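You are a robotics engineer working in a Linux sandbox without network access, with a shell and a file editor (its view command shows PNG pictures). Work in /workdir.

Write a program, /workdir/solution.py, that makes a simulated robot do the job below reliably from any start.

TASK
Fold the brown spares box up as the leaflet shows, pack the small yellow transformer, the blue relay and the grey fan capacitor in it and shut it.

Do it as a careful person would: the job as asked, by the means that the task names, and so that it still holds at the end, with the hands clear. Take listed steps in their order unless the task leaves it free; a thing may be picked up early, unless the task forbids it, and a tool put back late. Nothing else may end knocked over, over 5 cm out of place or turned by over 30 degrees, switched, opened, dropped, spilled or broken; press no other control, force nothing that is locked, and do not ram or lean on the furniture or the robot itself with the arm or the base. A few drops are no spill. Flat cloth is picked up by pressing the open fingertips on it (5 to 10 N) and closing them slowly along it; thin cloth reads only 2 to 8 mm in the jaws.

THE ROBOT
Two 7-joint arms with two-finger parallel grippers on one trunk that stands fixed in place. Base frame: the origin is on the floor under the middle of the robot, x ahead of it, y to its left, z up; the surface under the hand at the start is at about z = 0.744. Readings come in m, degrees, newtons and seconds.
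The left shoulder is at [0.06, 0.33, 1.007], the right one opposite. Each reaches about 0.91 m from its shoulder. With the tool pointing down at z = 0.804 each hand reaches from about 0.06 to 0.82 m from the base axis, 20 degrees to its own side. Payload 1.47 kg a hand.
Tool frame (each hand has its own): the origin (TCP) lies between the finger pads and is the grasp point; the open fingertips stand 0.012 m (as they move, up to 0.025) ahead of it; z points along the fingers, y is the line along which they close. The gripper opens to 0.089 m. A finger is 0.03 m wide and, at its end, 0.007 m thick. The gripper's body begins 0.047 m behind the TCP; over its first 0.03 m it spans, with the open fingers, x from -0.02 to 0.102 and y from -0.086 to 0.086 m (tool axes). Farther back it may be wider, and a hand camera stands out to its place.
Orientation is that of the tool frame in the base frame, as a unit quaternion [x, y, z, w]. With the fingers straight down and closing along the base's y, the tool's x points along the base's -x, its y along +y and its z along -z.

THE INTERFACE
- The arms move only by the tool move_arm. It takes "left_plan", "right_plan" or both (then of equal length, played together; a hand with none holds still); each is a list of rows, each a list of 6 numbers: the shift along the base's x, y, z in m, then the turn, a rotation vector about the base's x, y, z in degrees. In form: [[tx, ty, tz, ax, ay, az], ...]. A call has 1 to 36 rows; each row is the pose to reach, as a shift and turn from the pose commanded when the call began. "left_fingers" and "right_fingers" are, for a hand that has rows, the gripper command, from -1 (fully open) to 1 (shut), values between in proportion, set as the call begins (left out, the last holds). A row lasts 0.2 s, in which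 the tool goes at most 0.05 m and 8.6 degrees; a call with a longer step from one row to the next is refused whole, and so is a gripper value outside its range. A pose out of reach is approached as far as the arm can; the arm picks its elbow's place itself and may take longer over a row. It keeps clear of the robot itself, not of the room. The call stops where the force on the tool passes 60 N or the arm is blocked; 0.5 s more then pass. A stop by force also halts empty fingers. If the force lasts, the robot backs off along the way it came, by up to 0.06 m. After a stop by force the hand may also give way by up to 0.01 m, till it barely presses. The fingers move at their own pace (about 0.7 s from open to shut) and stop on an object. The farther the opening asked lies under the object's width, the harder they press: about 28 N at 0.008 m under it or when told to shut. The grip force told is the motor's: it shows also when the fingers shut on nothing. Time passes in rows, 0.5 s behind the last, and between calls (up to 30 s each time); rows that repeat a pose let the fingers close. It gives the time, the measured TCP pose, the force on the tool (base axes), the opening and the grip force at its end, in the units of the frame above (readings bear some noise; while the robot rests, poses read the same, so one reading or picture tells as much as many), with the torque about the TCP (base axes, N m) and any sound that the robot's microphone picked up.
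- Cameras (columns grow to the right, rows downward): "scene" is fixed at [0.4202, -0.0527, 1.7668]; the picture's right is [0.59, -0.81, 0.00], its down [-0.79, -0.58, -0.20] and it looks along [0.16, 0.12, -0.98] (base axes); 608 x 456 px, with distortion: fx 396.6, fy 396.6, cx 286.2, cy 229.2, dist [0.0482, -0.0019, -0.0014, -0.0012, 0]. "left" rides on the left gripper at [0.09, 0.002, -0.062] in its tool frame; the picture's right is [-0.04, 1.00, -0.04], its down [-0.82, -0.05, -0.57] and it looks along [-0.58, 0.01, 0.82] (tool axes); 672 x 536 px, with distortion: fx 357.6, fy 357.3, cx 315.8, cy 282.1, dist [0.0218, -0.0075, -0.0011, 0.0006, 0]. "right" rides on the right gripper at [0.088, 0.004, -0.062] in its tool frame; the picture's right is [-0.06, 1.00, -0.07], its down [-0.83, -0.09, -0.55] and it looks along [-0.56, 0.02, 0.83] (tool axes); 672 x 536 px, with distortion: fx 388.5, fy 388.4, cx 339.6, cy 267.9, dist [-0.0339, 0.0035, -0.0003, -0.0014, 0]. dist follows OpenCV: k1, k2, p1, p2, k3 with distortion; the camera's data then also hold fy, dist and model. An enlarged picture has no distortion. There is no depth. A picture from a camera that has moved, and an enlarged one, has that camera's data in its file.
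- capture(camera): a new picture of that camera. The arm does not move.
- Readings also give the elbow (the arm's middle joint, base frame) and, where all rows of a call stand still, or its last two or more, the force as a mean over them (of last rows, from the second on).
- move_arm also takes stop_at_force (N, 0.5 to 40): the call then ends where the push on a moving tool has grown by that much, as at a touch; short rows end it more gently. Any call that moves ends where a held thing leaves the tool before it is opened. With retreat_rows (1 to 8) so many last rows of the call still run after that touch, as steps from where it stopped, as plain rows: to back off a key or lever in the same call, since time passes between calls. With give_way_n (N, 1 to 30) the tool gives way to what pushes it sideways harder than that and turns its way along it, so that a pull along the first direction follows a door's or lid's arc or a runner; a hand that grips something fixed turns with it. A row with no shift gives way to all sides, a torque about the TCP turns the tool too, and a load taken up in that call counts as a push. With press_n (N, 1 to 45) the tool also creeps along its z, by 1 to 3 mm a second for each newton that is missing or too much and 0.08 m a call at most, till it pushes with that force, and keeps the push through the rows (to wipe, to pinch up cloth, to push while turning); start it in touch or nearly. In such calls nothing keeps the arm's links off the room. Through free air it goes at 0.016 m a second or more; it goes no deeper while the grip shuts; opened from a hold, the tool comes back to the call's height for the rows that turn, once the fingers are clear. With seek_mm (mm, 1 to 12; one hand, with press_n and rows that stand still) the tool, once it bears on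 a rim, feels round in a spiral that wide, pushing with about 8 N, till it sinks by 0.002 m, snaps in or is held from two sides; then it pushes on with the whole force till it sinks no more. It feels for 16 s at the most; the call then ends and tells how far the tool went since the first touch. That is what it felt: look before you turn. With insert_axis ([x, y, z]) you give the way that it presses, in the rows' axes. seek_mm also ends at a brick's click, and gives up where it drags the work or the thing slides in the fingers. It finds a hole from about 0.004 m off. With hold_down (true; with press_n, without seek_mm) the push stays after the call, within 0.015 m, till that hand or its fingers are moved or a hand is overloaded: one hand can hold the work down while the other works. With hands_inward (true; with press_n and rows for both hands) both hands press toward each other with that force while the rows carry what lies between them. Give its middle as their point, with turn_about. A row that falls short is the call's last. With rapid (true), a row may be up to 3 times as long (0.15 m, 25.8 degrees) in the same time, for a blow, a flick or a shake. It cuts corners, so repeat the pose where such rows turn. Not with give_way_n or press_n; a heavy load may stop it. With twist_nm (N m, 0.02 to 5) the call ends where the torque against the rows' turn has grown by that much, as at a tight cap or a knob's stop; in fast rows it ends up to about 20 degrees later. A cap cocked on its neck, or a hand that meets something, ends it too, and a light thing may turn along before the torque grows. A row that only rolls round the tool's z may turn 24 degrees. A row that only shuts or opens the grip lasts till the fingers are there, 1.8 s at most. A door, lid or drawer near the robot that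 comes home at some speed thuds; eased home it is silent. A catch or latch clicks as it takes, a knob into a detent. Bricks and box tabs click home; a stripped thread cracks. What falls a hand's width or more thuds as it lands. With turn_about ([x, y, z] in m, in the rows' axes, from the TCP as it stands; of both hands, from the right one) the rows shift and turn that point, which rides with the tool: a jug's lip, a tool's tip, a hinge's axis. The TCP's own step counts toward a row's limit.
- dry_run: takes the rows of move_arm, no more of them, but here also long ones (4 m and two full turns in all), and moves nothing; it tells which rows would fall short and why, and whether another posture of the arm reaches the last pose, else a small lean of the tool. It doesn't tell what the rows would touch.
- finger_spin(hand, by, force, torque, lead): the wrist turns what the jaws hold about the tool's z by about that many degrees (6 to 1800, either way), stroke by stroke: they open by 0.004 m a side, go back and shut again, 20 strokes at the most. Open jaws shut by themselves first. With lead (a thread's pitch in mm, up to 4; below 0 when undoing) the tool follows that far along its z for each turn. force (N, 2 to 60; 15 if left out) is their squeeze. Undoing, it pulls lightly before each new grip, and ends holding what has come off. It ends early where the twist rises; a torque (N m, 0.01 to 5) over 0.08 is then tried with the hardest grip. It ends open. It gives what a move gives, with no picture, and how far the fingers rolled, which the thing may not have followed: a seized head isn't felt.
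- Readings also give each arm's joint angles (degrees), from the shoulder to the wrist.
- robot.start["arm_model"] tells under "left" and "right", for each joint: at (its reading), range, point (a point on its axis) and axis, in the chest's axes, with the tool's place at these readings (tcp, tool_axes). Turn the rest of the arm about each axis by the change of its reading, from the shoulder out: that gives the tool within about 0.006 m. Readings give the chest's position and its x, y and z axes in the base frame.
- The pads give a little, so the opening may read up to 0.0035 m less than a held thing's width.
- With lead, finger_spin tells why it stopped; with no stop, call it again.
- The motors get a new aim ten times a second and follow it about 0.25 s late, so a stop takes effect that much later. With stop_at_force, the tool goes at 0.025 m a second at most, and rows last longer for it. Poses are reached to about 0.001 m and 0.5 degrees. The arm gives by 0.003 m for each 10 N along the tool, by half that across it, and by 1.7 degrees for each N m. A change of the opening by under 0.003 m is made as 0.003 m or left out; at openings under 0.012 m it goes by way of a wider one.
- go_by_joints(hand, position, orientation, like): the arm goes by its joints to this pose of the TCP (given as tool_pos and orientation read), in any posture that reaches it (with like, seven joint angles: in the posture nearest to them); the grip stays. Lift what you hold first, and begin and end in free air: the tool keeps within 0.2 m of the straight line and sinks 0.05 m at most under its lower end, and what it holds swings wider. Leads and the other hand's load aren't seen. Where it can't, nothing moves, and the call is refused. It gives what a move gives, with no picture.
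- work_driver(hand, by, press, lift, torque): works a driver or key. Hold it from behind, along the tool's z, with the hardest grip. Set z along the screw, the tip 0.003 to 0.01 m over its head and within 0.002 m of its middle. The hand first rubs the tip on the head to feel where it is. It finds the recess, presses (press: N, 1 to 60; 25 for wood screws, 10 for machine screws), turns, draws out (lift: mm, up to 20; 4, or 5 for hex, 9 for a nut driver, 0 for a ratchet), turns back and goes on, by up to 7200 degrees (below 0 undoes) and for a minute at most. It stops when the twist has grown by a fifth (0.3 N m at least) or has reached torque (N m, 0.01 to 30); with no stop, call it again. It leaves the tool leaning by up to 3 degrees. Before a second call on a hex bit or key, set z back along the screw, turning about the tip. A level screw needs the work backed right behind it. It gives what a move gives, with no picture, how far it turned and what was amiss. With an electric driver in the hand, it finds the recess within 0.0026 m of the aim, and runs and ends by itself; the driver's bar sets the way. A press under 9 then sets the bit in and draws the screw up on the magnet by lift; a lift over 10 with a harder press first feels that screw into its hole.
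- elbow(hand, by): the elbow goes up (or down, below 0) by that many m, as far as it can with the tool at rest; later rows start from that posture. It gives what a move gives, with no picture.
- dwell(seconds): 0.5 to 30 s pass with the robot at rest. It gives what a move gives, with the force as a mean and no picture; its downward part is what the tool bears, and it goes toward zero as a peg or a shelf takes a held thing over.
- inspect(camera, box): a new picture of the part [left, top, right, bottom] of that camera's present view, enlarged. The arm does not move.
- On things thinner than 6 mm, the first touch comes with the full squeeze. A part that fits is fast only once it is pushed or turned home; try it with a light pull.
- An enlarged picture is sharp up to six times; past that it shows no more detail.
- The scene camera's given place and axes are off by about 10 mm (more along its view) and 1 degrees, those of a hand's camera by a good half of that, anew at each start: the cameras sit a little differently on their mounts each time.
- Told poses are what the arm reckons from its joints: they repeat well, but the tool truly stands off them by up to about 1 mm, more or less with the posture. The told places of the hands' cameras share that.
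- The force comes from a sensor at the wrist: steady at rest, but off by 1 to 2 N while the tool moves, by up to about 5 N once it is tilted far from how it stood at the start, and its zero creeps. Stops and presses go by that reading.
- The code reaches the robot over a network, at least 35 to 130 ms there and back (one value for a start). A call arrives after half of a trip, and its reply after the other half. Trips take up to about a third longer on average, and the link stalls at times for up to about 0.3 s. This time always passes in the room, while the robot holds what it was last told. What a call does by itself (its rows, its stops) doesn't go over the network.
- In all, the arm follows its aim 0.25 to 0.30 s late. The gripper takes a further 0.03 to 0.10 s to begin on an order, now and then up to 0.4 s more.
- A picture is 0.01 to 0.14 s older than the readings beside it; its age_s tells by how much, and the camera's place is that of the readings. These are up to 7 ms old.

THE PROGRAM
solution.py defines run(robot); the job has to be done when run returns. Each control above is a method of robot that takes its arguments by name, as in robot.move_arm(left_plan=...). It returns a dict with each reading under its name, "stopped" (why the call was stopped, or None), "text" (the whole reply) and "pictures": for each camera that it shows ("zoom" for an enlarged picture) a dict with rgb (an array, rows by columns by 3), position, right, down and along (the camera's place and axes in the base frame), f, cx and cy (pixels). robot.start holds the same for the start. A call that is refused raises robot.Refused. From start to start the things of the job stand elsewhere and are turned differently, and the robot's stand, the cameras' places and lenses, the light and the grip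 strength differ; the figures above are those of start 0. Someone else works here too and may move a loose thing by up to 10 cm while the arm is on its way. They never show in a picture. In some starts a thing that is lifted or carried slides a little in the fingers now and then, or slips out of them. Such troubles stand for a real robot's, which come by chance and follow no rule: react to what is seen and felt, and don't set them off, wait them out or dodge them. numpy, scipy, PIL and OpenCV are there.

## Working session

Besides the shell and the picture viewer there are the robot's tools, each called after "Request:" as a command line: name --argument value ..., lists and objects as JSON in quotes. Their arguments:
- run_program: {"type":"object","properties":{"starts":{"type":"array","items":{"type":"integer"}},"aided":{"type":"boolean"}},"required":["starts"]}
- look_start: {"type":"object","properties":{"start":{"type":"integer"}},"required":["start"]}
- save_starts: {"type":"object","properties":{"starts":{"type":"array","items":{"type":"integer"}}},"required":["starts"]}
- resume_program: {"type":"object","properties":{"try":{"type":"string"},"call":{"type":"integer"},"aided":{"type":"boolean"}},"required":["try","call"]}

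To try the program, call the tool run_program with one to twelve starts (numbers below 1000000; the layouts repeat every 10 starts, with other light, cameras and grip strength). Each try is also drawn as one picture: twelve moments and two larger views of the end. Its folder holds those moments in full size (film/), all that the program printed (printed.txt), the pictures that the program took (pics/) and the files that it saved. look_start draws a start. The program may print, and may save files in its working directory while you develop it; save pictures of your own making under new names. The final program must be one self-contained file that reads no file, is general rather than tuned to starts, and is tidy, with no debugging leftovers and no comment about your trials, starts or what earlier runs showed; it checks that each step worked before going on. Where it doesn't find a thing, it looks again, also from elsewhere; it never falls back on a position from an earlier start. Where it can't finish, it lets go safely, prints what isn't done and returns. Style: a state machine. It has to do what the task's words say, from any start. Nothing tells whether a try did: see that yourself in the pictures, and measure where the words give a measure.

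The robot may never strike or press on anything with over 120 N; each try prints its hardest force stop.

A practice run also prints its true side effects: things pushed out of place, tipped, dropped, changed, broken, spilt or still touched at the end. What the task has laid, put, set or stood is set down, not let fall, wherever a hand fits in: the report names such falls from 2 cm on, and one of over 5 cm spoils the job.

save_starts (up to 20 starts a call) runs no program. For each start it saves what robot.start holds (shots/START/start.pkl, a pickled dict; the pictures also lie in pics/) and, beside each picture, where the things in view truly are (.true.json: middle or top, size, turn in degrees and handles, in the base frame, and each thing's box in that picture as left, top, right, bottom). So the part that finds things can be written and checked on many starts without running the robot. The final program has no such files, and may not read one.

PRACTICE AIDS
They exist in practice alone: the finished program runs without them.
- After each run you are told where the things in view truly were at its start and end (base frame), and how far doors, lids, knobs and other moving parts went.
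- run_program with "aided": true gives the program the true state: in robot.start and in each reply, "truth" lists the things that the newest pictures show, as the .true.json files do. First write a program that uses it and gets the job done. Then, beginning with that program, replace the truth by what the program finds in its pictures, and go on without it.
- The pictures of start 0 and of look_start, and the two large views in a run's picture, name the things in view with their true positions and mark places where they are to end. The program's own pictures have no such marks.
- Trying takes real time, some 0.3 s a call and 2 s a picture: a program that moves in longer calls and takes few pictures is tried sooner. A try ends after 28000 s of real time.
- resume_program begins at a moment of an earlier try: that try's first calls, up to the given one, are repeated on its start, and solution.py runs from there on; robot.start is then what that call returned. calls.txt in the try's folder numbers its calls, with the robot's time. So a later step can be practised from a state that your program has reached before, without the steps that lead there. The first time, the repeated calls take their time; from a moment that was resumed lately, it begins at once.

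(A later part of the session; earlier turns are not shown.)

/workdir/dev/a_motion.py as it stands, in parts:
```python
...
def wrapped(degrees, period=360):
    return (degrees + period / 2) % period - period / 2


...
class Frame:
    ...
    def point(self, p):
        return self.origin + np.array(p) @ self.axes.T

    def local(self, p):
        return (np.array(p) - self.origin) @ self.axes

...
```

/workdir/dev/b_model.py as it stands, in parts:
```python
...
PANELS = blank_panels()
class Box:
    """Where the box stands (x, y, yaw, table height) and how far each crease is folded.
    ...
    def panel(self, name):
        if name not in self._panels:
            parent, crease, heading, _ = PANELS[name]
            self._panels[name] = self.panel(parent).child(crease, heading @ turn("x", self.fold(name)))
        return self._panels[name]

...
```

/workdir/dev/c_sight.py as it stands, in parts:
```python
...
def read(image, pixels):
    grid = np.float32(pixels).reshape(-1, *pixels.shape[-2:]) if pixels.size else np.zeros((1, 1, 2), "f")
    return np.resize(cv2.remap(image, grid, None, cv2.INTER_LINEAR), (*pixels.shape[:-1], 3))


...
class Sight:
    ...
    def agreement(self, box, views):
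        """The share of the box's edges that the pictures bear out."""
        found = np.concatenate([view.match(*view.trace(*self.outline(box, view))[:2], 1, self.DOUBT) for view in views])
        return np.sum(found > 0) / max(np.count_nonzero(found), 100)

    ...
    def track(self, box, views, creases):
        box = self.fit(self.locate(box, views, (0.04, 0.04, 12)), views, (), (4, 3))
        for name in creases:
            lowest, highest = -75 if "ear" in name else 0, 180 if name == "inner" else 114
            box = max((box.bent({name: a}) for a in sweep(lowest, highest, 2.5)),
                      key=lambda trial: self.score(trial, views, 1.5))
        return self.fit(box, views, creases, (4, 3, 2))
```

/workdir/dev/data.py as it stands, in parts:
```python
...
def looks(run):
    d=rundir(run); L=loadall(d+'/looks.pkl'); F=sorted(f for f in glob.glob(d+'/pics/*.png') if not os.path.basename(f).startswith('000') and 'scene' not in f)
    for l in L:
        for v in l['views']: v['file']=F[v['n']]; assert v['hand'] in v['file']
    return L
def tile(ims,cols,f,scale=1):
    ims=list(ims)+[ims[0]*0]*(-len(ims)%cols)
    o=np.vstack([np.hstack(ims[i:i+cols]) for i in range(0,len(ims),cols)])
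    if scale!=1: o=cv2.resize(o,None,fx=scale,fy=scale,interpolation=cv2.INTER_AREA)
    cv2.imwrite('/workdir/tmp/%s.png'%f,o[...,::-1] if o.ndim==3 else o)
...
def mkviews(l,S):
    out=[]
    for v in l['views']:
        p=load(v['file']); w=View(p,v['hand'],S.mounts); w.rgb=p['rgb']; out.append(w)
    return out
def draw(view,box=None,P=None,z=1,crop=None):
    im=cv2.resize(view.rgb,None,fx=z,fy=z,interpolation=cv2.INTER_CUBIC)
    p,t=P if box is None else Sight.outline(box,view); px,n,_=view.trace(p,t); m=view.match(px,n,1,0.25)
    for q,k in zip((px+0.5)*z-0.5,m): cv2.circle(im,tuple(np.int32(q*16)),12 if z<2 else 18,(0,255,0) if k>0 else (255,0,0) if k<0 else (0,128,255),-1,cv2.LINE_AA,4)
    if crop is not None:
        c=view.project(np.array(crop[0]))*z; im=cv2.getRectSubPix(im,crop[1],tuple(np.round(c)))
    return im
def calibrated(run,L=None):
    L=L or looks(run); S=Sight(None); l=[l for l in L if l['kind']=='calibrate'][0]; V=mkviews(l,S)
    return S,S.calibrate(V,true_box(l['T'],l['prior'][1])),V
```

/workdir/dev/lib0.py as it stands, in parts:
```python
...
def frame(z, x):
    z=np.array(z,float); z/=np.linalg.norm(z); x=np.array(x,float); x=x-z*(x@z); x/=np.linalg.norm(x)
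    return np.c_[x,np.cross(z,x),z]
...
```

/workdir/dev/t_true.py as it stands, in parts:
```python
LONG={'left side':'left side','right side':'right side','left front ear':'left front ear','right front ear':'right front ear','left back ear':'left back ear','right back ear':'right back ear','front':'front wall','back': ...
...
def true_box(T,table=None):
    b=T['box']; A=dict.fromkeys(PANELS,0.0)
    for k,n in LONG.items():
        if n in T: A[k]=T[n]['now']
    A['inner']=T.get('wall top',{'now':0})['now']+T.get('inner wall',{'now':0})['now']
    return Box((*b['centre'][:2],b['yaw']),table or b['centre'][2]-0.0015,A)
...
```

```bash
cd /workdir/dev; sed -n 305,412p d_job.py
```

```text
        self.hold("right", 0.0, -0.005, attitude(0, 0, -8))
        box, att = self.box, turn("z", 20) @ attitude(0, -8, 55)

        def pose(angle, out=0.0):
            spot, push = box.bent({"back": angle}).outside("lid", -0.106, 0.108)
            return box.frame.touch(spot + out * np.array([-0.35, 1, 0]), att, push)

        self.arms.go("left", [moved(pose(-4, 0.035), 0.1 * UP), moved(pose(-4, 0.035), 0.03 * UP)])
        self.arms.approach("left", [pose(-4, 0.035), pose(-4)])
        self.arms.go("left", [pose(a) for a in sweep(-4, 97, 4)])
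        self.robot.dwell(seconds=HOLD)
        self.arms.go("left", [pose(a) for a in sweep(97, 30, 6)] + [pose(30, 0.1), moved(pose(30, 0.1), 0.14 * UP)])
        self.release("right")

    # -- folding the lid's panels

    def lid_grip(self, back=82, lid=8, depth=0.02):
        panel = self.box.bent({"back": back, "lid": lid}).panel("lid")
        return panel.tool((0, LID_LENGTH - depth, 0), EDGE_ON, CARD)

    def grip_card(self, hand):
        self.arms.set_jaw(hand, 0)
        if not 0.001 < self.arms.opening(hand) < 0.006:
            raise Trouble(f"the {hand} hand did not get hold of the card")

    def lid_way(self):
        """Poses of the hand that holds the lid, from where the lid rests to upright."""
        return [self.lid_grip(*a) for a in np.linspace((self.box.angle["back"], self.box.angle["lid"]), (82, 8), 9)]

    def take_lid(self):
        rest = self.box.angle["back"], self.box.angle["lid"]
        self.hover("right", aside=0.34)
        outside = self.lid_grip(*rest, -0.06)
        self.arms.go("left", [moved(outside, 0.06 * UP), outside], jaw=0.05)
        self.arms.approach("left", [self.lid_grip(*rest)])
        self.grip_card("left")
        self.arms.go("left", self.lid_way())

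    def carry(self, place):
        way = []
        for between in np.linspace(self.box.place, self.on_bench(*place), 16):
            self.box = self.box.at(between)
            way.append(self.lid_grip())
        self.arms.go("left", way, step=0.02, angle=6)

    def fold_wing(self, side):
        """Breaks the crease by turning the gripped wing, then pinches the wing towards the lid."""
        arms, s, name, swing = self.arms, SIDE[side], side + " wing", WING_SWING[side]
        gap = CARD + 0.0395 * np.sin(np.radians(self.overbend(name, 166, 97, 176)))
        self.carry(WING_PLACE[side])
        upright = self.box.bent({"back": 82, "lid": 8})
        crease = upright.bent({name: 0}).panel(name).child((-s * 0.082, 0, 0), np.eye(3))
        att = EDGE_ON @ turn("z", 90 + 90 * s)
        held = arms.aim["left"]
        grip, away = (crease.tool((0, y, 0), att, CARD) for y in (0.01, 0.065))

        def about(pose, angle):
            return crease.origin + turn("z", angle) @ (pose[0] - crease.origin), turn("z", angle) @ pose[1]

        def twist(pose, first, last):
            shares = sweep(first, last, 0.07)
            arms.move({"left": [about(held, s * swing * t) for t in shares],
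                       "right": [about(pose, s * (swing - 95) * t) for t in shares]})

        def pad(angle, reach=0.03):
            return crease.tool(turn("x", angle) @ (0, reach, -CARD / 2), att, 0.04, finger=-s)

        arms.go("right", [away], jaw=0.04)
        arms.approach("right", [grip])
        self.grip_card("right")
        twist(grip, 0, 1)
        self.robot.dwell(seconds=HOLD)
        twist(grip, 1, 0.55)
        arms.let_go("right", 0.04, 0.055)
        twist(away, 0.55, 0)
        arms.go("right", [pad(25, 0.05)] + [pad(a) for a in sweep(35, 135, 8)] + [pad(140, 0.033)])
        arms.set_jaw("right", 0.022)
        arms.go("right", [crease.tool((0, -0.04, (gap - CARD) / 2), att, gap)])
        arms.set_jaw("right", gap)
        self.robot.dwell(seconds=HOLD)
        arms.let_go("right", JAW_MAX, 0.09)
        self.hover("right", aside=0.34)

    def fold_flap(self):
        """Creases the flap no further than needed: its spring is what keeps the lid shut."""
        def pose(angle, reach=0.01):
            return self.box.bent({"flap": angle}).panel("flap").tool((-0.02, reach, 0), EDGE_ON, CARD)

        now = self.box.angle["flap"]
        self.hover("right", aside=0.34)
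        self.arms.go("left", [moved(pose(now, 0.06), 0.06 * UP), pose(now, 0.06)], jaw=0.05)
        self.arms.approach("left", [pose(now)])
        self.grip_card("left")
        self.arms.go("left", [pose(a) for a in sweep(now, 98, 6)])
        self.robot.dwell(seconds=HOLD)
        self.arms.go("left", [pose(a) for a in sweep(98, 55, 6)])
        self.arms.let_go("left", 0.05, 0.08)

    # -- handling the parts

    def find(self, name):
        """Looks for a part where it was last seen, then over the rest of the table."""
        places = [self.bench.point((0.14, y, 0)) for y in (-0.1, -0.33, 0.12)]
        for place in ([self.parts[name].frame.origin] if name in self.parts else []) + places:
            for _ in range(3):
                views = []
                for aside in (0.1, -0.03):
                    self.arms.go("right", [self.view_pose("right", place, aside, 0.2)], jaw=JAW_MAX)
```

```bash
cd /workdir/dev; for f in t_true.py r_true.py r_dev.py data.py mkt.sh mk.sh s.py resume.py dbg.py; do echo "=== $f"; cat $f; done; ls ../ ; ls ../tmp | head -50
```

```text
=== t_true.py


LONG={'left side':'left side','right side':'right side','left front ear':'left front ear','right front ear':'right front ear','left back ear':'left back ear','right back ear':'right back ear','front':'front wall','back':'back wall','lid':'lid','flap':'lid flap','left wing':'left lid wing','right wing':'right lid wing'}
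PNAME={'capacitor':'grey fan capacitor','relay':'blue relay','transformer':'small yellow transformer'}
def true_box(T,table=None):
    b=T['box']; A=dict.fromkeys(PANELS,0.0)
    for k,n in LONG.items():
        if n in T: A[k]=T[n]['now']
    A['inner']=T.get('wall top',{'now':0})['now']+T.get('inner wall',{'now':0})['now']
    return Box((*b['centre'][:2],b['yaw']),table or b['centre'][2]-0.0015,A)
def true_part(T,name,table):
    t=T[PNAME[name]]; s=t['size']; cap=name=='capacitor'
    return Part(Frame((*t['centre'][:2],table),turn('z',t['yaw']+90*cap)),np.array([s[1],s[0],s[2]] if cap else s))
TABLES={(0.628,0.159):(0.453,-1.5),(0.599,0.141):(0.450,-6.2),(0.628,0.176):(0.443,6.3),(0.619,0.263):(0.493,2),(0.596,0.092):(0.461,0.3),(0.636,0.211):(0.454,-5.7),(0.575,0.323):(0.419,7.1),(0.643,0.256):(0.432,3.4),(0.573,0.196):(0.413,0.75),(0.629,0.14):(0.480,-6.2)}
class TrueSight:
    def __init__(s,robot): s.robot=robot; s.n=0
    def shoot(s,hand):
        s.robot.capture(camera=hand); s.n+=1; r=s.robot.now
        return dict(n=s.n-1,hand=hand,pos=r[hand+'_tool_pos'],quat=r[hand+'_orientation'])
    def note(s,kind,views,box,**kw):
        with open('looks.pkl','ab') as f: pickle.dump(dict(kind=kind,call=s.robot.n,views=views,T=s.robot.T,prior=(box.place,box.table,box.angle),**kw),f)
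    def track(s,box,views,creases): s.note('track',views,box,creases=creases); return true_box(s.robot.T,box.table)
    def find_blank(s,views,box): s.note('blank',views,box); return true_box(s.robot.T)
    def calibrate(s,views,box): s.note('calibrate',views,box); log('TABLE',box.table,s.robot.T['box']['foot_top_z']); return box
    def find_bench(s,views,box):
        s.note('bench',views,box); x,a=TABLES[min(TABLES,key=lambda k:np.hypot(*(box.place[:2]-k)))]
        return Frame((x,0,box.table),turn('z',a))
    def find_part(s,name,views,box,bench): s.note('part',views,box,name=name); return true_part(s.robot.T,name,box.table)
=== r_true.py


Sight=TrueSight
=== r_dev.py


MAXTROUBLE=3; UNTIL=None
class Enough(Exception): pass
def devjob(robot):
    spy=Spy(robot); job=Job(spy); n=[0]; V=Counter()
    def pr(*a):
        log('PRINT',*a); n[0]+=1
        if n[0]>=MAXTROUBLE: raise Enough
    globals()['print']=pr
    import functools,types
    for name in 'survey clear sides ears front_wall roll back_wall wings flap pack shut'.split():
        def mk(f,name=name):
            @functools.wraps(f)
            def g(self):
                log('== %s at call %d'%(name,spy.n))
                with open('states.pkl','ab') as fh: pickle.dump((name,spy.n,dump_job(self)),fh)
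                V[name]+=1
                if name=='shut' and V[name]>3 or name==UNTIL: raise Enough
                return f(self)
            return g
        if not hasattr(getattr(Job,name),'__wrapped__'): setattr(Job,name,mk(getattr(Job,name)))
    return job
def dump_job(j):
    return dict(box=(j.box.place.tolist(),float(j.box.table),{k:float(v) for k,v in j.box.angle.items()}),bench=None if j.bench is None else (j.bench.origin.tolist(),float(j.bench.yaw)),
        parts={k:(p.frame.origin.tolist(),float(p.frame.yaw),p.size.tolist()) for k,p in j.parts.items()},packed=sorted(j.packed),bends={k:float(v) for k,v in j.bends.items()},locked=bool(j.locked),
        mounts={k:np.array(v).tolist() for k,v in getattr(j.sight,'mounts',{}).items()})
def run(robot):
    try: devjob(robot).run(); log('== END')
    except Enough: log('== GAVE UP')
=== data.py
import sys; sys.path.insert(0,'/workdir/dev')
from ld import *
import json,os,time
exec(src('a_motion','b_model','t_true'))
np.set_printoptions(precision=3,suppress=True,linewidth=200)
def load(f):
    c=json.load(open(f.replace('.png','.json'))); c['rgb']=cv2.imread(f)[:,:,::-1].copy(); return c
def looks(run):
    d=rundir(run); L=loadall(d+'/looks.pkl'); F=sorted(f for f in glob.glob(d+'/pics/*.png') if not os.path.basename(f).startswith('000') and 'scene' not in f)
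    for l in L:
        for v in l['views']: v['file']=F[v['n']]; assert v['hand'] in v['file']
    return L
def tile(ims,cols,f,scale=1):
    ims=list(ims)+[ims[0]*0]*(-len(ims)%cols)
    o=np.vstack([np.hstack(ims[i:i+cols]) for i in range(0,len(ims),cols)])
    if scale!=1: o=cv2.resize(o,None,fx=scale,fy=scale,interpolation=cv2.INTER_AREA)
    cv2.imwrite('/workdir/tmp/%s.png'%f,o[...,::-1] if o.ndim==3 else o)
exec(src('c_sight'))
def mkviews(l,S):
    out=[]
    for v in l['views']:
        p=load(v['file']); w=View(p,v['hand'],S.mounts); w.rgb=p['rgb']; out.append(w)
    return out
def draw(view,box=None,P=None,z=1,crop=None):
    im=cv2.resize(view.rgb,None,fx=z,fy=z,interpolation=cv2.INTER_CUBIC)
    p,t=P if box is None else Sight.outline(box,view); px,n,_=view.trace(p,t); m=view.match(px,n,1,0.25)
    for q,k in zip((px+0.5)*z-0.5,m): cv2.circle(im,tuple(np.int32(q*16)),12 if z<2 else 18,(0,255,0) if k>0 else (255,0,0) if k<0 else (0,128,255),-1,cv2.LINE_AA,4)
    if crop is not None:
        c=view.project(np.array(crop[0]))*z; im=cv2.getRectSubPix(im,crop[1],tuple(np.round(c)))
    return im
def calibrated(run,L=None):
    L=L or looks(run); S=Sight(None); l=[l for l in L if l['kind']=='calibrate'][0]; V=mkviews(l,S)
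    return S,S.calibrate(V,true_box(l['T'],l['prior'][1])),V
=== mkt.sh
#!/bin/bash
cd /workdir; dev/mk.sh dev/a_motion.py dev/b_model.py dev/d_job.py dev/dbg.py dev/t_true.py dev/r_true.py dev/r_dev.py "$@"
=== mk.sh
#!/bin/bash
cd /workdir; cat "$@" > solution.py; python3 -m py_compile solution.py
=== s.py
"""one line per state: truth at each state's entry + anomalies"""
import sys,re,glob
for a in sys.argv[1:]:
  for d in sorted(glob.glob('/workdir/runs/%s*'%a)):
    print('#####',d.split('/')[-1],open(d+'/calls.txt').read().strip().split('\n')[-1]); cur={}; ch={}; line=''; fmax=0
    def flush():
        if line: print(line,' '.join(k+v for k,v in ch.items()),'Fmax%.0f'%fmax if fmax>22 else '')
    for l in open(d+'/log.txt'):
        l=l.rstrip()
        if l.startswith('=='): flush(); ch={}; fmax=0; line=l[3:].replace(' at call ','@'); continue
        if not re.match(r'\d+ ',l): print('   ',l[:200]); continue
        for k,v in re.findall(r' (LS|RS|LFE|RFE|LBE|RBE|FW|WT|IW|BW|LID|FL|LW|RW)(-?\d+)',l):
            if k not in ch: cur.setdefault(k,0); cur['0'+k]=cur[k]
            cur[k]=int(v); ch[k]=v
            if abs(cur[k]-cur['0'+k])<3: ch.pop(k); cur[k]=cur['0'+k]
        m=re.search(r'box(\S+)',l)
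        if m: ch['box']=m.group(1)
        for f in re.findall(r'F[lr]\(([^)]*)\)',l): fmax=max(fmax,sum(float(x)**2 for x in f.split(','))**.5)
        if re.search(r'NEAR(-\d+|[0-2]):|JOINTS|SHORT|ELBOW.0\.[0-7]|ELBOW.0\.8[0-4]|heard|STOP(?!.*as much as|.*left the tool)',l): print('   ',l.split()[0],' '.join(re.findall(r'NEAR\S+|JOINTS.\[[^]]*\]|SHORT.*|ELBOW\S+|heard.*|STOP.*',l))[:170])
    flush()
=== resume.py
"""resume.py run call -> writes tmp/resume.py"""
import sys,pickle,glob
d=glob.glob('/workdir/runs/%s*'%sys.argv[1])[0]
S=[]
with open(d+'/states.pkl','rb') as f:
    try:
        while 1: S.append(pickle.load(f))
    except EOFError: pass
if len(sys.argv)<3: print([(n,c) for n,c,_ in S]); sys.exit()
name,call,D=[s for s in S if s[1]==int(sys.argv[2])][0]
open('/workdir/tmp/resume.py','w').write(f'''

def run(robot):
    job=devjob(robot); D={D!r}; job.robot.n={call}
    job.box=Box(*D['box']); job.bench=D['bench'] and Frame(D['bench'][0],turn('z',D['bench'][1]))
    job.parts={{k:Part(Frame(o,turn('z',y)),np.array(s)) for k,(o,y,s) in D['parts'].items()}}
    job.packed=set(D['packed']); job.bends=D['bends']; job.locked=D['locked']
    if D['mounts']: job.sight.mounts={{k:np.array(v) for k,v in D['mounts'].items()}}
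    try: job.run(job.{sys.argv[3] if len(sys.argv)>3 else name}); log('== END')
    except Enough: log('== GAVE UP')
''')
print(d,name,call)
=== dbg.py
import pickle
np.set_printoptions(precision=4, suppress=True, linewidth=200)
SHORT={'left side':'LS','right side':'RS','left front ear':'LFE','right front ear':'RFE','left back ear':'LBE','right back ear':'RBE','front wall':'FW','wall top':'WT','inner wall':'IW','back wall':'BW','lid':'LID','lid flap':'FL','left lid wing':'LW','right lid wing':'RW'}
def truth(r):
    return {t['name'].replace('brown spares box ','').replace('brown spares ',''):t for t in r.get('truth',[])}
def log(*a):
    with open('log.txt','a') as f: f.write(' '.join(map(str,a))+'\n')
class Spy:
    """Logs every call."""
    def __init__(s,robot):
        s._r=robot; s.start=robot.start; s.Refused=robot.Refused; s.n=0; s.last={}; s.now=robot.start; s.T=truth(robot.start)
    def __getattr__(s,name):
        def call(**kw):
            before=s.now; r=getattr(s._r,name)(**kw); s.n+=1; s.now=r if 'left_tool_pos' in r else s.now; T=truth(r); s.T.update(T)
            o='%d %s t%.0f'%(s.n,name[:4]+''.join(h[0].upper() for h in ('left','right') if h+'_plan' in kw),r.get('time_s',-1))
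            cur={k:round(T[n]['now']) for n,k in SHORT.items() if n in T}
            if 'box' in T: cur['box']='(%d,%d,%d)y%gt%g'%(*np.round(np.array(T['box']['centre'])*1000),T['box']['yaw'],T['box']['tilt'])
            for k,v in cur.items():
                if s.last.get(k,0)!=v: o+=' %s%s'%(k,v)
            s.last.update(cur)
            for h in ('left','right'):
                f=r.get(h+'_mean force',r.get(h+'_wrist_force',[0,0,0]))
                if np.linalg.norm(f)>1.5: o+=' F%s(%.1f,%.1f,%.1f)'%(h[0],*f)
                if r.get(h+'_finger_force',0)>2 and r[h+'_gripper_width']>0.0003: o+=' G%s%.1f/%.0fN'%(h[0],r[h+'_gripper_width']*1000,r[h+'_finger_force'])
                if r.get(h+'_elbow',[0,0,2])[2]<1.0: o+=' ELBOW%s%.2f'%(h[0],r[h+'_elbow'][2])
            if name=='move_arm' and 'left_tool_pos' in before:
                c=plan_clearance(before,r,kw)
                if c[0]<0.012: o+=' NEAR%.0f:%s/%s'%(c[0]*1000,c[1],c[2])
                for h in HANDS:
                    q=r[h+'_joint angles']
                    if abs(q[6])>172 or q[3]>170 or abs(q[4])>160 or q[5]<-85: o+=' JOINTS%s%s'%(h[0],np.round(q).astype(int))
            if r.get('stopped'): o+=' STOP '+r['stopped'][11:80]
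            for k,v in r.items():
                if 'sound' in k or 'hear' in k or 'microph' in k: o+=' %s:%s'%(k,v)
                elif 'reach' in k or 'clear' in k: o+=' SHORT %s %s'%(k[0],str(v)[:130])
            log(o)
            with open('calls.pkl','ab') as f: pickle.dump((name,kw,{k:v for k,v in r.items() if k!='pictures'}),f)
            return r
        return call
def true_pose(T):
    b=T['box']; yaw=b['yaw']; o=np.array(b['centre'])
    for n in ('back wall','front wall'):
        pass
    return o,yaw
def snap(robot,centre,half=0.17):
    c=SCENE if 'scene' not in robot.start['pictures'] else robot.start['pictures']['scene']
    if c is None: c=robot.capture(camera='scene')['pictures']['scene']; globals()['SCENE']=c
    d=np.array(centre)-c['position']; z=d@c['along']
    u=c['cx']+c['f']*(d@c['right'])/z; v=c['cy']+c['f']*(d@c['down'])/z; h=c['f']*half/z
    robot.inspect(camera='scene',box=[int(max(0,u-h*1.33)),int(max(0,v-h)),int(min(607,u+h*1.33)),int(min(455,v+h))])
SCENE=None
def _boxes(jaw):
    k=0.05+0.41*jaw; t=tip_ahead(jaw)
    B={'body':((-0.03,-0.052,-0.08),(0.03,0.052,-0.047)),'body2':((-0.0375,-0.05,-0.15),(0.0375,0.05,-0.08)),'block':((-0.056,-0.02,-0.12),(-0.03,0.02,-0.076)),
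       'cam':((0.07,-0.018,-0.1),(0.118,0.022,-0.055)),'bracket':((0.03,-0.008,-0.11),(0.09,0.01,-0.07)),'wrist':((-0.038,-0.038,-0.3),(0.038,0.038,-0.15))}
    for s in (-1,1):
        y=sorted((s*jaw/2,s*(jaw/2+0.008))); B['pad%d'%s]=((-0.015,y[0],t-0.04),(0.015,y[1],t))
        y=sorted((s*jaw/2,s*k)); B['knuckle%d'%s]=((-0.015,y[0],-0.07),(0.015,y[1],t-0.045))
    return {n:(np.array(a),np.array(b)) for n,(a,b) in B.items()}
_G=np.array([(i,j,k) for i in np.linspace(0,1,4) for j in np.linspace(0,1,4) for k in np.linspace(0,1,5)])
def clearance(pl,jl,pr,jr):
    if np.linalg.norm(pl[0]-pr[0])>0.35: return 1,'',''
    best=(1,'','')
    for (pa,ja,pb,jb,sw) in ((pl,jl,pr,jr,1),(pr,jr,pl,jl,-1)):
        A=_boxes(ja); names=list(A); P=np.vstack([a+(b-a)*_G for a,b in A.values()]); Q=((P@pa[1].T+pa[0])-pb[0])@pb[1]
        for n,(a,b) in _boxes(jb).items():
            e=np.maximum(a-Q,Q-b); d=np.linalg.norm(np.maximum(e,0),axis=1)+np.minimum(e.max(1),0); i=d.argmin()
            if d[i]<best[0]: best=(d[i],)+(names[i//len(_G)],n)[::sw]
    return best
def plan_clearance(before,after,kw):
    P={h:(np.array(before[h+'_tool_pos']),Rotation.from_quat(before[h+'_orientation']).as_matrix()) for h in HANDS}
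    n=max(len(kw.get(h+'_plan',[])) for h in HANDS); best=(1,'','')
    for i in range(n):
        Q={h:(P[h][0]+kw[h+'_plan'][i][:3],Rotation.from_rotvec(kw[h+'_plan'][i][3:],degrees=True).as_matrix()@P[h][1]) if h+'_plan' in kw else P[h] for h in HANDS}
        best=min(best,clearance(Q['left'],min(JAW_MAX,after['left_gripper_width']),Q['right'],min(JAW_MAX,after['right_gripper_width'])))
    return best
__pycache__
dev
pics
runs
shots
solution.py
start0
tmp
a.png
blank.png
blank_raw.png
e7.py
fing.png
lay.png
leaf.png
m.png
opt.py
reach.py
resume.py
sc0.png
sc1.png
```

```bash
cd /workdir/dev; cat ld.py; cat > tt.py <<'EOF'
exec(open('/workdir/dev/data.py').read())
run=sys.argv[1]; L=looks(run); S,box,V=calibrated(sys.argv[2] if len(sys.argv)>2 else run)
SH={'left side':'LS','right side':'RS','left front ear':'LFE','right front ear':'RFE','left back ear':'LBE','right back ear':'RBE','front':'FW','inner':'IW','back':'BW','lid':'LID','flap':'FL','left wing':'LW','right wing':'RW'}
for i,l in enumerate(L):
    if l['kind']!='track': continue
    V=mkviews(l,S); prior=Box(*l['prior']); T=true_box(l['T'],prior.table); t=time.time()
    b=S.track(prior,V,l['creases']); t=time.time()-t
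    e=b.place-T.place; p=prior.place-T.place
    print(i,l['call'],'prior(%.0f %.0f %.0f) err(%.1f %.1f %.1f) agr %.2f/%.2f t%.1f'%(p[0]*1e3,p[1]*1e3,wrapped(p[2]),e[0]*1e3,e[1]*1e3,wrapped(e[2]),S.agreement(b,V),S.agreement(T,V),t),' '.join('%s %.0f/%.0f%s'%(SH[c],b.angle[c],T.angle[c],'!!' if abs(b.angle[c]-T.angle[c])>4 else '') for c in l['creases']))
EOF
(python3 tt.py 053_start4 > ../tmp/o4.txt &  python3 tt.py 053_start6 > ../tmp/o6.txt; wait); cat ../tmp/o4.txt ../tmp/o6.txt
```

```text
import pickle,glob,sys
def loadall(f):
    S=[]
    with open(f,'rb') as fh:
        try:
            while 1: S.append(pickle.load(fh))
        except EOFError: pass
    return S
def rundir(n): return glob.glob('/workdir/runs/%s*'%n)[0]
def src(*names):
    return ''.join(open('/workdir/dev/%s.py'%n).read() for n in names)
17 109 prior(0 0 0) err(0.3 -0.5 -0.5) agr 0.94/0.92 t0.1 
18 119 prior(-39 -16 0) err(0.1 -0.2 -0.4) agr 0.89/0.85 t0.1 
19 133 prior(-2 -3 -1) err(0.6 0.0 -0.0) agr 0.85/0.85 t0.1 
20 139 prior(0 0 0) err(0.8 0.7 -0.4) agr 0.69/0.66 t0.1 
21 148 prior(-2 -1 -1) err(0.6 -0.2 -0.5) agr 0.80/0.73 t0.7 LS 91/91 LFE -38/-38 LBE -40/-39
22 154 prior(0 1 0) err(0.8 0.9 -0.2) agr 0.69/0.60 t0.1 
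23 164 prior(-2 -2 1) err(-0.1 -0.2 0.1) agr 0.73/0.72 t1.2 LS 92/91 LFE -38/-38 LBE -40/-39 RS 90/91 RFE -38/-37 RBE -38/-38
24 168 prior(0 0 0) err(-0.0 -0.3 0.1) agr 0.72/0.72 t0.1 
25 174 prior(0 0 0) err(0.5 -0.1 -0.0) agr 0.62/0.61 t0.1 
26 193 prior(-3 -1 0) err(-0.5 -0.3 0.2) agr 0.71/0.71 t0.6 LFE 89/88 LBE 92/92
27 199 prior(0 0 0) err(-0.7 0.0 0.4) agr 0.61/0.62 t0.1 
28 218 prior(-2 0 0) err(0.0 0.0 -0.2) agr 0.71/0.69 t1.0 LFE 89/88 LBE 90/92 RFE 90/87 RBE 90/91
29 222 prior(0 0 0) err(0.7 -0.0 -0.1) agr 0.72/0.70 t0.3 FW -0/-2
30 228 prior(-1 0 0) err(0.3 0.4 0.0) agr 0.62/0.62 t0.1 
31 238 prior(-2 0 0) err(-0.0 -0.4 0.2) agr 0.67/0.67 t0.3 FW 47/48
32 242 prior(0 0 0) err(-0.1 -0.3 0.2) agr 0.66/0.65 t0.5 FW 47/48 IW 175/0!!
33 253 prior(1 1 0) err(0.4 0.5 0.2) agr 0.72/0.70 t0.5 FW 47/47 IW 0/0
34 259 prior(0 0 0) err(0.3 0.6 0.5) agr 0.59/0.56 t0.1 
35 268 prior(-1 0 0) err(0.6 0.0 -0.1) agr 0.67/0.74 t0.5 FW 79/52!! IW 1/40!!
36 274 prior(0 0 0) err(0.1 -0.0 0.2) agr 0.63/0.62 t0.1 
37 313 prior(-1 -4 0) err(1.0 -0.4 0.1) agr 0.78/0.76 t0.5 FW 90/90 IW 177/179
38 322 prior(0 0 0) err(1.1 -0.5 0.0) agr 0.75/0.72 t0.5 FW 91/89 IW 176/179
39 325 prior(0 0 0) err(1.1 -0.3 0.1) agr 0.75/0.72 t0.4 BW 1/-0 LID -0/0
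40 331 prior(-1 0 0) err(0.3 0.5 -0.0) agr 0.60/0.64 t0.1 
41 341 prior(0 0 0) err(0.4 0.3 0.0) agr 0.69/0.64 t0.4 BW 44/41 LID -5/0!!
42 344 prior(0 0 0) err(0.5 0.4 -0.1) agr 0.71/0.65 t0.7 BW 42/41 LID -1/0 LW 2/1 RW 3/0
43 395 prior(1 1 0) err(0.5 0.4 0.4) agr 0.73/0.71 t0.7 BW 38/41 LID 2/0 LW 102/96!! RW 108/96!!
44 398 prior(0 0 0) err(0.5 0.1 0.0) agr 0.78/0.74 t0.3 FL -5/0!!
45 413 prior(2 1 0) err(0.4 0.7 -0.4) agr 0.73/0.68 t0.3 FL 59/55
46 417 prior(0 0 0) err(0.3 0.5 -0.5) agr 0.76/0.70 t0.2 
48 434 prior(0 0 0) err(0.4 0.4 -0.4) agr 0.77/0.70 t0.1 
51 457 prior(0 0 0) err(0.3 0.4 -0.5) agr 0.77/0.69 t0.2 
54 478 prior(0 0 0) err(0.3 0.4 -0.4) agr 0.77/0.70 t0.1 
56 487 prior(0 0 0) err(0.1 0.2 -0.4) agr 0.75/0.70 t0.6 BW 42/41 LID -2/0 FL 60/55!!
57 504 prior(0 -2 0) err(-4.3 0.4 -0.2) agr 0.66/0.68 t0.6 BW 85/87 LID 102/92!! FL 60/87!!
15 95 prior(0 0 0) err(0.2 0.7 -0.1) agr 0.89/0.91 t0.1 
16 105 prior(-12 -1 3) err(0.2 0.9 0.3) agr 0.93/0.91 t0.1 
17 121 prior(-8 -8 -3) err(0.4 0.2 0.7) agr 0.82/0.69 t0.1 
18 127 prior(0 0 0) err(0.2 0.5 0.8) agr 0.44/0.36 t0.1 
19 137 prior(-3 0 -2) err(0.9 0.5 -0.0) agr 0.74/0.71 t0.7 LS 91/92 LFE -39/-39 LBE -41/-40
20 143 prior(0 0 0) err(1.0 0.0 -0.0) agr 0.55/0.52 t0.1 
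21 153 prior(-2 -1 1) err(1.1 0.2 0.6) agr 0.64/0.51 t1.3 LS 92/92 LFE -39/-39 LBE -41/-40 RS 98/92!! RFE -38/-37 RBE -41/-40
22 157 prior(0 0 0) err(0.9 0.3 0.6) agr 0.70/0.55 t0.1 
23 163 prior(0 0 0) err(0.4 1.6 0.5) agr 0.51/0.32 t0.1 
24 182 prior(-3 -1 -1) err(0.6 0.3 0.0) agr 0.68/0.64 t0.6 LFE 89/89 LBE 92/92
25 188 prior(0 0 0) err(0.8 0.2 -0.1) agr 0.53/0.48 t0.1 
26 207 prior(-3 -1 0) err(0.0 -0.2 -0.2) agr 0.70/0.68 t1.1 LFE 89/89 LBE 91/92 RFE 91/90 RBE 91/92
27 211 prior(0 0 0) err(0.6 -0.3 -0.2) agr 0.72/0.68 t0.3 FW -1/-2
28 217 prior(0 0 0) err(0.8 -0.6 -0.3) agr 0.51/0.43 t0.1 
29 227 prior(-3 1 0) err(0.9 0.3 0.3) agr 0.63/0.56 t0.3 FW 47/48
30 231 prior(0 0 0) err(0.7 0.2 0.4) agr 0.65/0.58 t0.5 FW 47/48 IW 177/0!!
31 242 prior(1 0 0) err(0.7 0.8 0.2) agr 0.73/0.68 t0.5 FW 47/47 IW 0/0
32 248 prior(0 0 0) err(0.6 0.1 0.1) agr 0.57/0.55 t0.1 
33 258 prior(-1 0 0) err(0.8 0.6 0.0) agr 0.72/0.68 t0.5 FW 65/52!! IW -1/40!!
34 264 prior(0 0 0) err(0.6 -0.0 -0.1) agr 0.58/0.57 t0.1 
35 296 prior(-1 0 0) err(1.9 -0.2 0.2) agr 0.73/0.66 t0.5 FW 88/90 IW 174/179!!
36 305 prior(-1 0 0) err(0.7 0.7 0.3) agr 0.77/0.69 t0.5 FW 91/89 IW 176/179
37 308 prior(0 0 0) err(0.9 0.8 0.2) agr 0.76/0.69 t0.4 BW 1/-0 LID 0/-0
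38 314 prior(0 0 0) err(1.7 1.4 0.5) agr 0.67/0.51 t0.1 
39 324 prior(-1 -1 0) err(0.6 0.0 0.0) agr 0.67/0.64 t0.4 BW 42/41 LID -1/0
40 327 prior(0 0 0) err(0.6 0.2 0.0) agr 0.68/0.65 t0.7 BW 42/41 LID -1/0 LW -0/2 RW 1/0
41 379 prior(0 -0 0) err(1.0 0.0 0.3) agr 0.60/0.64 t0.7 BW 3/41!! LID 1/0 LW 25/95!! RW 71/95!!
42 382 prior(0 0 0) err(1.0 0.9 0.3) agr 0.67/0.63 t0.3 FL -2/0
43 395 prior(1 1 0) err(1.1 0.6 0.2) agr 0.68/0.64 t0.3 FL 59/55!!
44 398 prior(0 0 0) err(1.3 -0.1 0.1) agr 0.68/0.63 t0.2 
46 414 prior(0 0 0) err(1.4 0.2 0.1) agr 0.71/0.66 t0.2 
49 436 prior(0 0 0) err(1.2 0.1 0.2) agr 0.69/0.65 t0.2 
52 456 prior(0 0 0) err(1.1 -0.0 0.1) agr 0.68/0.65 t0.2 
54 464 prior(0 0 0) err(1.1 -0.6 0.1) agr 0.69/0.65 t0.6 BW 41/41 LID 0/0 FL 60/55!!
55 481 prior(0 0 0) err(-4.4 -0.5 0.0) agr 0.74/0.71 t0.6 BW 87/88 LID 97/93!! FL 105/87!!
```

```bash
cd /workdir/dev; cat > tv.py <<'EOF'
exec(open('/workdir/dev/data.py').read())
run=sys.argv[1]; L=looks(run); S,box,V=calibrated(os.environ.get('CAL',run)); ims=[]
for i in map(int,sys.argv[2:]):
    l=L[i]; V=mkviews(l,S); T=true_box(l['T'],l['prior'][1])
    if os.environ.get('FIT'): T=S.fit(T,V,(),(4,3,2))
    ims+=[draw(v,T) for v in V]
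tile(ims,2,'a')
EOF
FIT=1 python3 tv.py 053_start6 41 55
```

```text
(no output)
```

View /workdir/tmp/a.png

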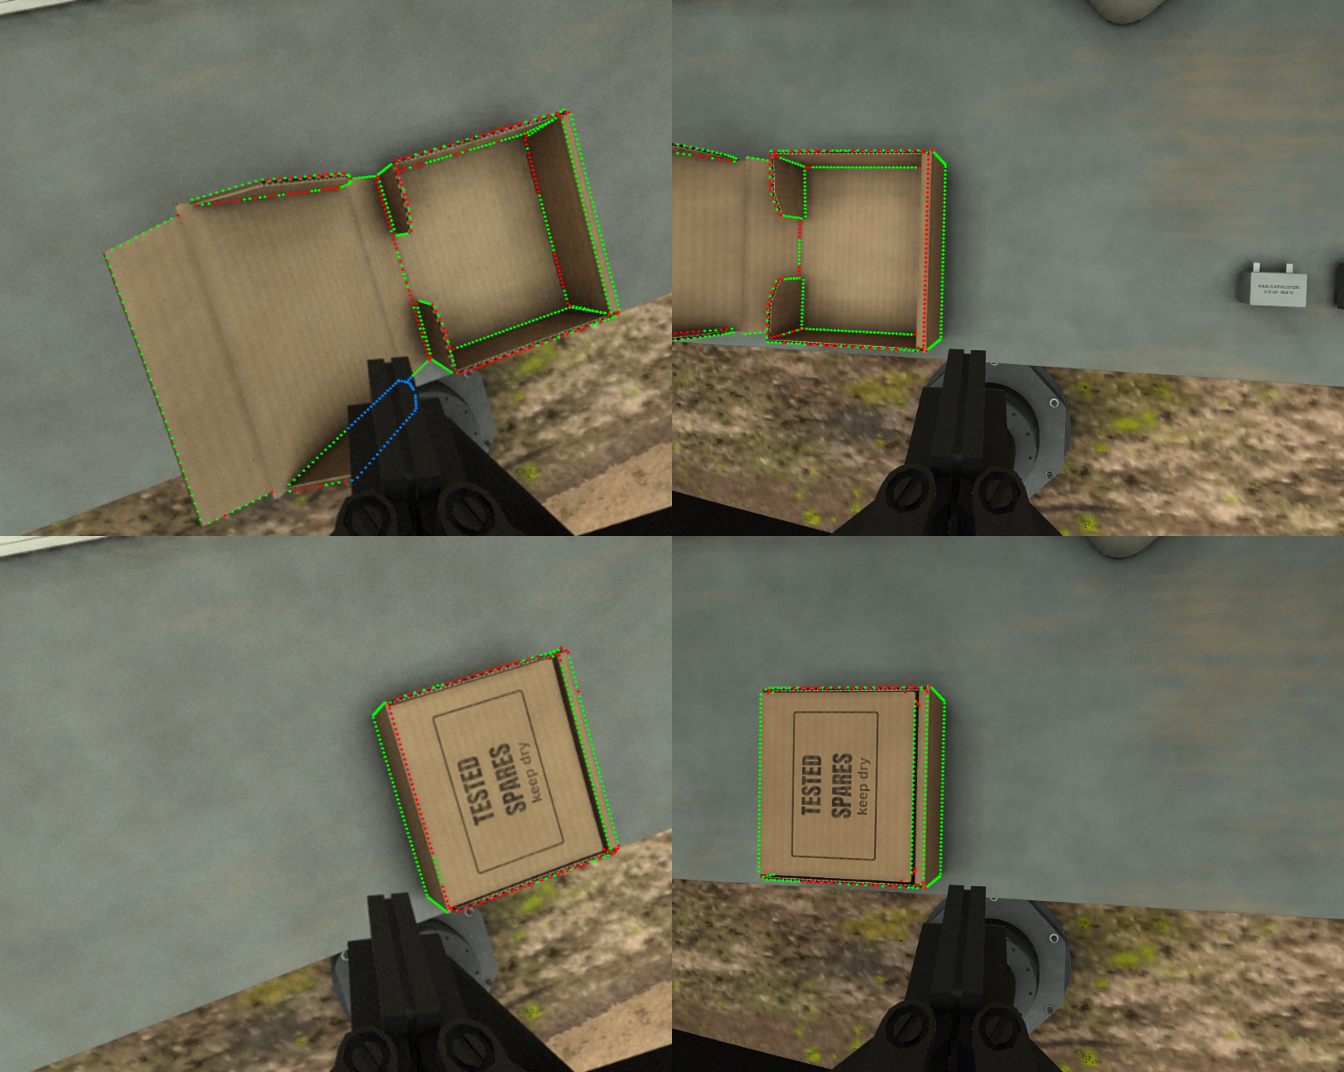

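```bash
cd /workdir/dev; cat > ../tmp/q.py <<'EOF'
exec(open('/workdir/dev/data.py').read())
L=looks('053_start6')
for k,v in L[55]['T'].items():
    if k in('box','left side','front wall','wall top','inner wall','back wall','lid','lid flap','left lid wing','left back ear'): print(k,v)
EOF
python3 ../tmp/q.py
```

```text
box {'name': 'brown spares box', 'centre': [0.516, 0.102, 0.733], 'size': [0.173, 0.153, 0.003], 'yaw': 7.0, 'tilt': 0, 'foot_top_z': [0.732, 0.735]}
left back ear {'name': 'brown spares box left back ear', 'centre': [0.448, 0.168, 0.757], 'handles': [[0.468, 0.17, 0.748]], 'moves': 'turns', 'axis': [0.0, 0.0, -1.0], 'pivot': [0.421, 0.164, 0.758], 'now': 89.9, 'shut_open': [90.0, 0.0]}
left side {'name': 'brown spares box left side', 'centre': [0.43, 0.092, 0.757], 'moves': 'turns', 'axis': [-0.12, 0.99, 0.0], 'pivot': [0.43, 0.092, 0.733], 'now': 89.9, 'shut_open': [90.0, 0.0]}
left lid wing {'name': 'brown spares box left lid wing', 'centre': [0.436, 0.097, 0.762], 'handles': [[0.438, 0.086, 0.749]], 'moves': 'turns', 'axis': [0.12, -0.99, -0.01], 'pivot': [0.434, 0.099, 0.781], 'now': 95.2, 'shut_open': [90.0, 0.0]}
inner wall {'name': 'brown spares box inner wall', 'centre': [0.524, 0.033, 0.758], 'handles': [[0.524, 0.033, 0.743]], 'moves': 'turns', 'axis': [-0.99, -0.12, 0.0], 'pivot': [0.524, 0.032, 0.782], 'now': 96.1, 'shut_open': [90.0, 0.0]}
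back wall {'name': 'brown spares box back wall', 'centre': [0.506, 0.179, 0.757], 'moves': 'turns', 'axis': [0.99, 0.12, 0.0], 'pivot': [0.507, 0.178, 0.733], 'now': 87.5, 'shut_open': [90.0, 0.0]}
wall top {'name': 'brown spares box wall top', 'centre': [0.525, 0.029, 0.782], 'moves': 'turns', 'axis': [-0.99, -0.12, 0.0], 'pivot': [0.525, 0.026, 0.781], 'now': 83.0, 'shut_open': [90.0, 0.0]}
lid {'name': 'brown spares box lid', 'centre': [0.515, 0.109, 0.781], 'moves': 'turns', 'axis': [0.99, 0.12, 0.0], 'pivot': [0.506, 0.18, 0.781], 'now': 92.9, 'shut_open': [90.0, 0.0]}
front wall {'name': 'brown spares box front wall', 'centre': [0.525, 0.026, 0.757], 'moves': 'turns', 'axis': [-0.99, -0.12, 0.0], 'pivot': [0.525, 0.026, 0.733], 'now': 89.4, 'shut_open': [90.0, 0.0]}
lid flap {'name': 'brown spares box lid flap', 'centre': [0.524, 0.037, 0.761], 'handles': [[0.524, 0.037, 0.748]], 'moves': 'turns', 'axis': [0.99, 0.12, 0.0], 'pivot': [0.524, 0.038, 0.78], 'now': 86.7, 'shut_open': [90.0, 0.0]}
```

```bash
cd /workdir/dev; cat > ../tmp/q.py <<'EOF'
exec(open('/workdir/dev/data.py').read())
from collections import defaultdict
D=defaultdict(list); C=defaultdict(list); WT=[]
LL=dict(LONG,top='wall top',inner='inner wall')
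for run in ('053_start1','053_start4','053_start6','053_start9','050'):
  for l in looks(run):
    T=l['T']; b=true_box(T)
    WT.append((round(b.angle['inner']),round(T['wall top']['now'])))
    b.fold=lambda n,b=b,T=T: T['wall top']['now'] if n=='top' else T['inner wall']['now'] if n=='inner' else b.angle[n]
    for k,n in LL.items():
        D[k].append(b.panel(PANELS[k].parent).local(T[n]['pivot'])-PANELS[k].crease); C[k].append(b.panel(k).local(T[n]['centre']))
for k in D: print(k,np.mean(D[k],0)*1000,np.std(D[k],0)*1000,'centre',np.mean(C[k],0)*1000)
print(sorted(set(WT)))
EOF
python3 ../tmp/q.py
cat > tz.py <<'EOF'
exec(open('/workdir/dev/data.py').read())
run=sys.argv[1]; L=looks(run); S,box,V=calibrated(os.environ.get('CAL',run)); ims=[]
for a in sys.argv[2:]:
    i,y=a.split(':'); l=L[int(i)]; V=mkviews(l,S); T=true_box(l['T'],l['prior'][1])
    T=S.fit(T,V,(),(4,3,2))
    ims+=[draw(v,T,z=3,crop=(T.frame.point((0,float(y),0.04)),(700,800))) for v in V]
tile(ims,2,'a')
EOF
python3 tz.py 053_start6 41:0
```

```text
Traceback (most recent call last):
  File "/workdir/dev/../tmp/q.py", line 11, in <module>
    D[k].append(b.panel(PANELS[k].parent).local(T[n]['pivot'])-PANELS[k].crease); C[k].append(b.panel(k).local(T[n]['centre']))
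                                                ~^^^
KeyError: 'right front ear'
```

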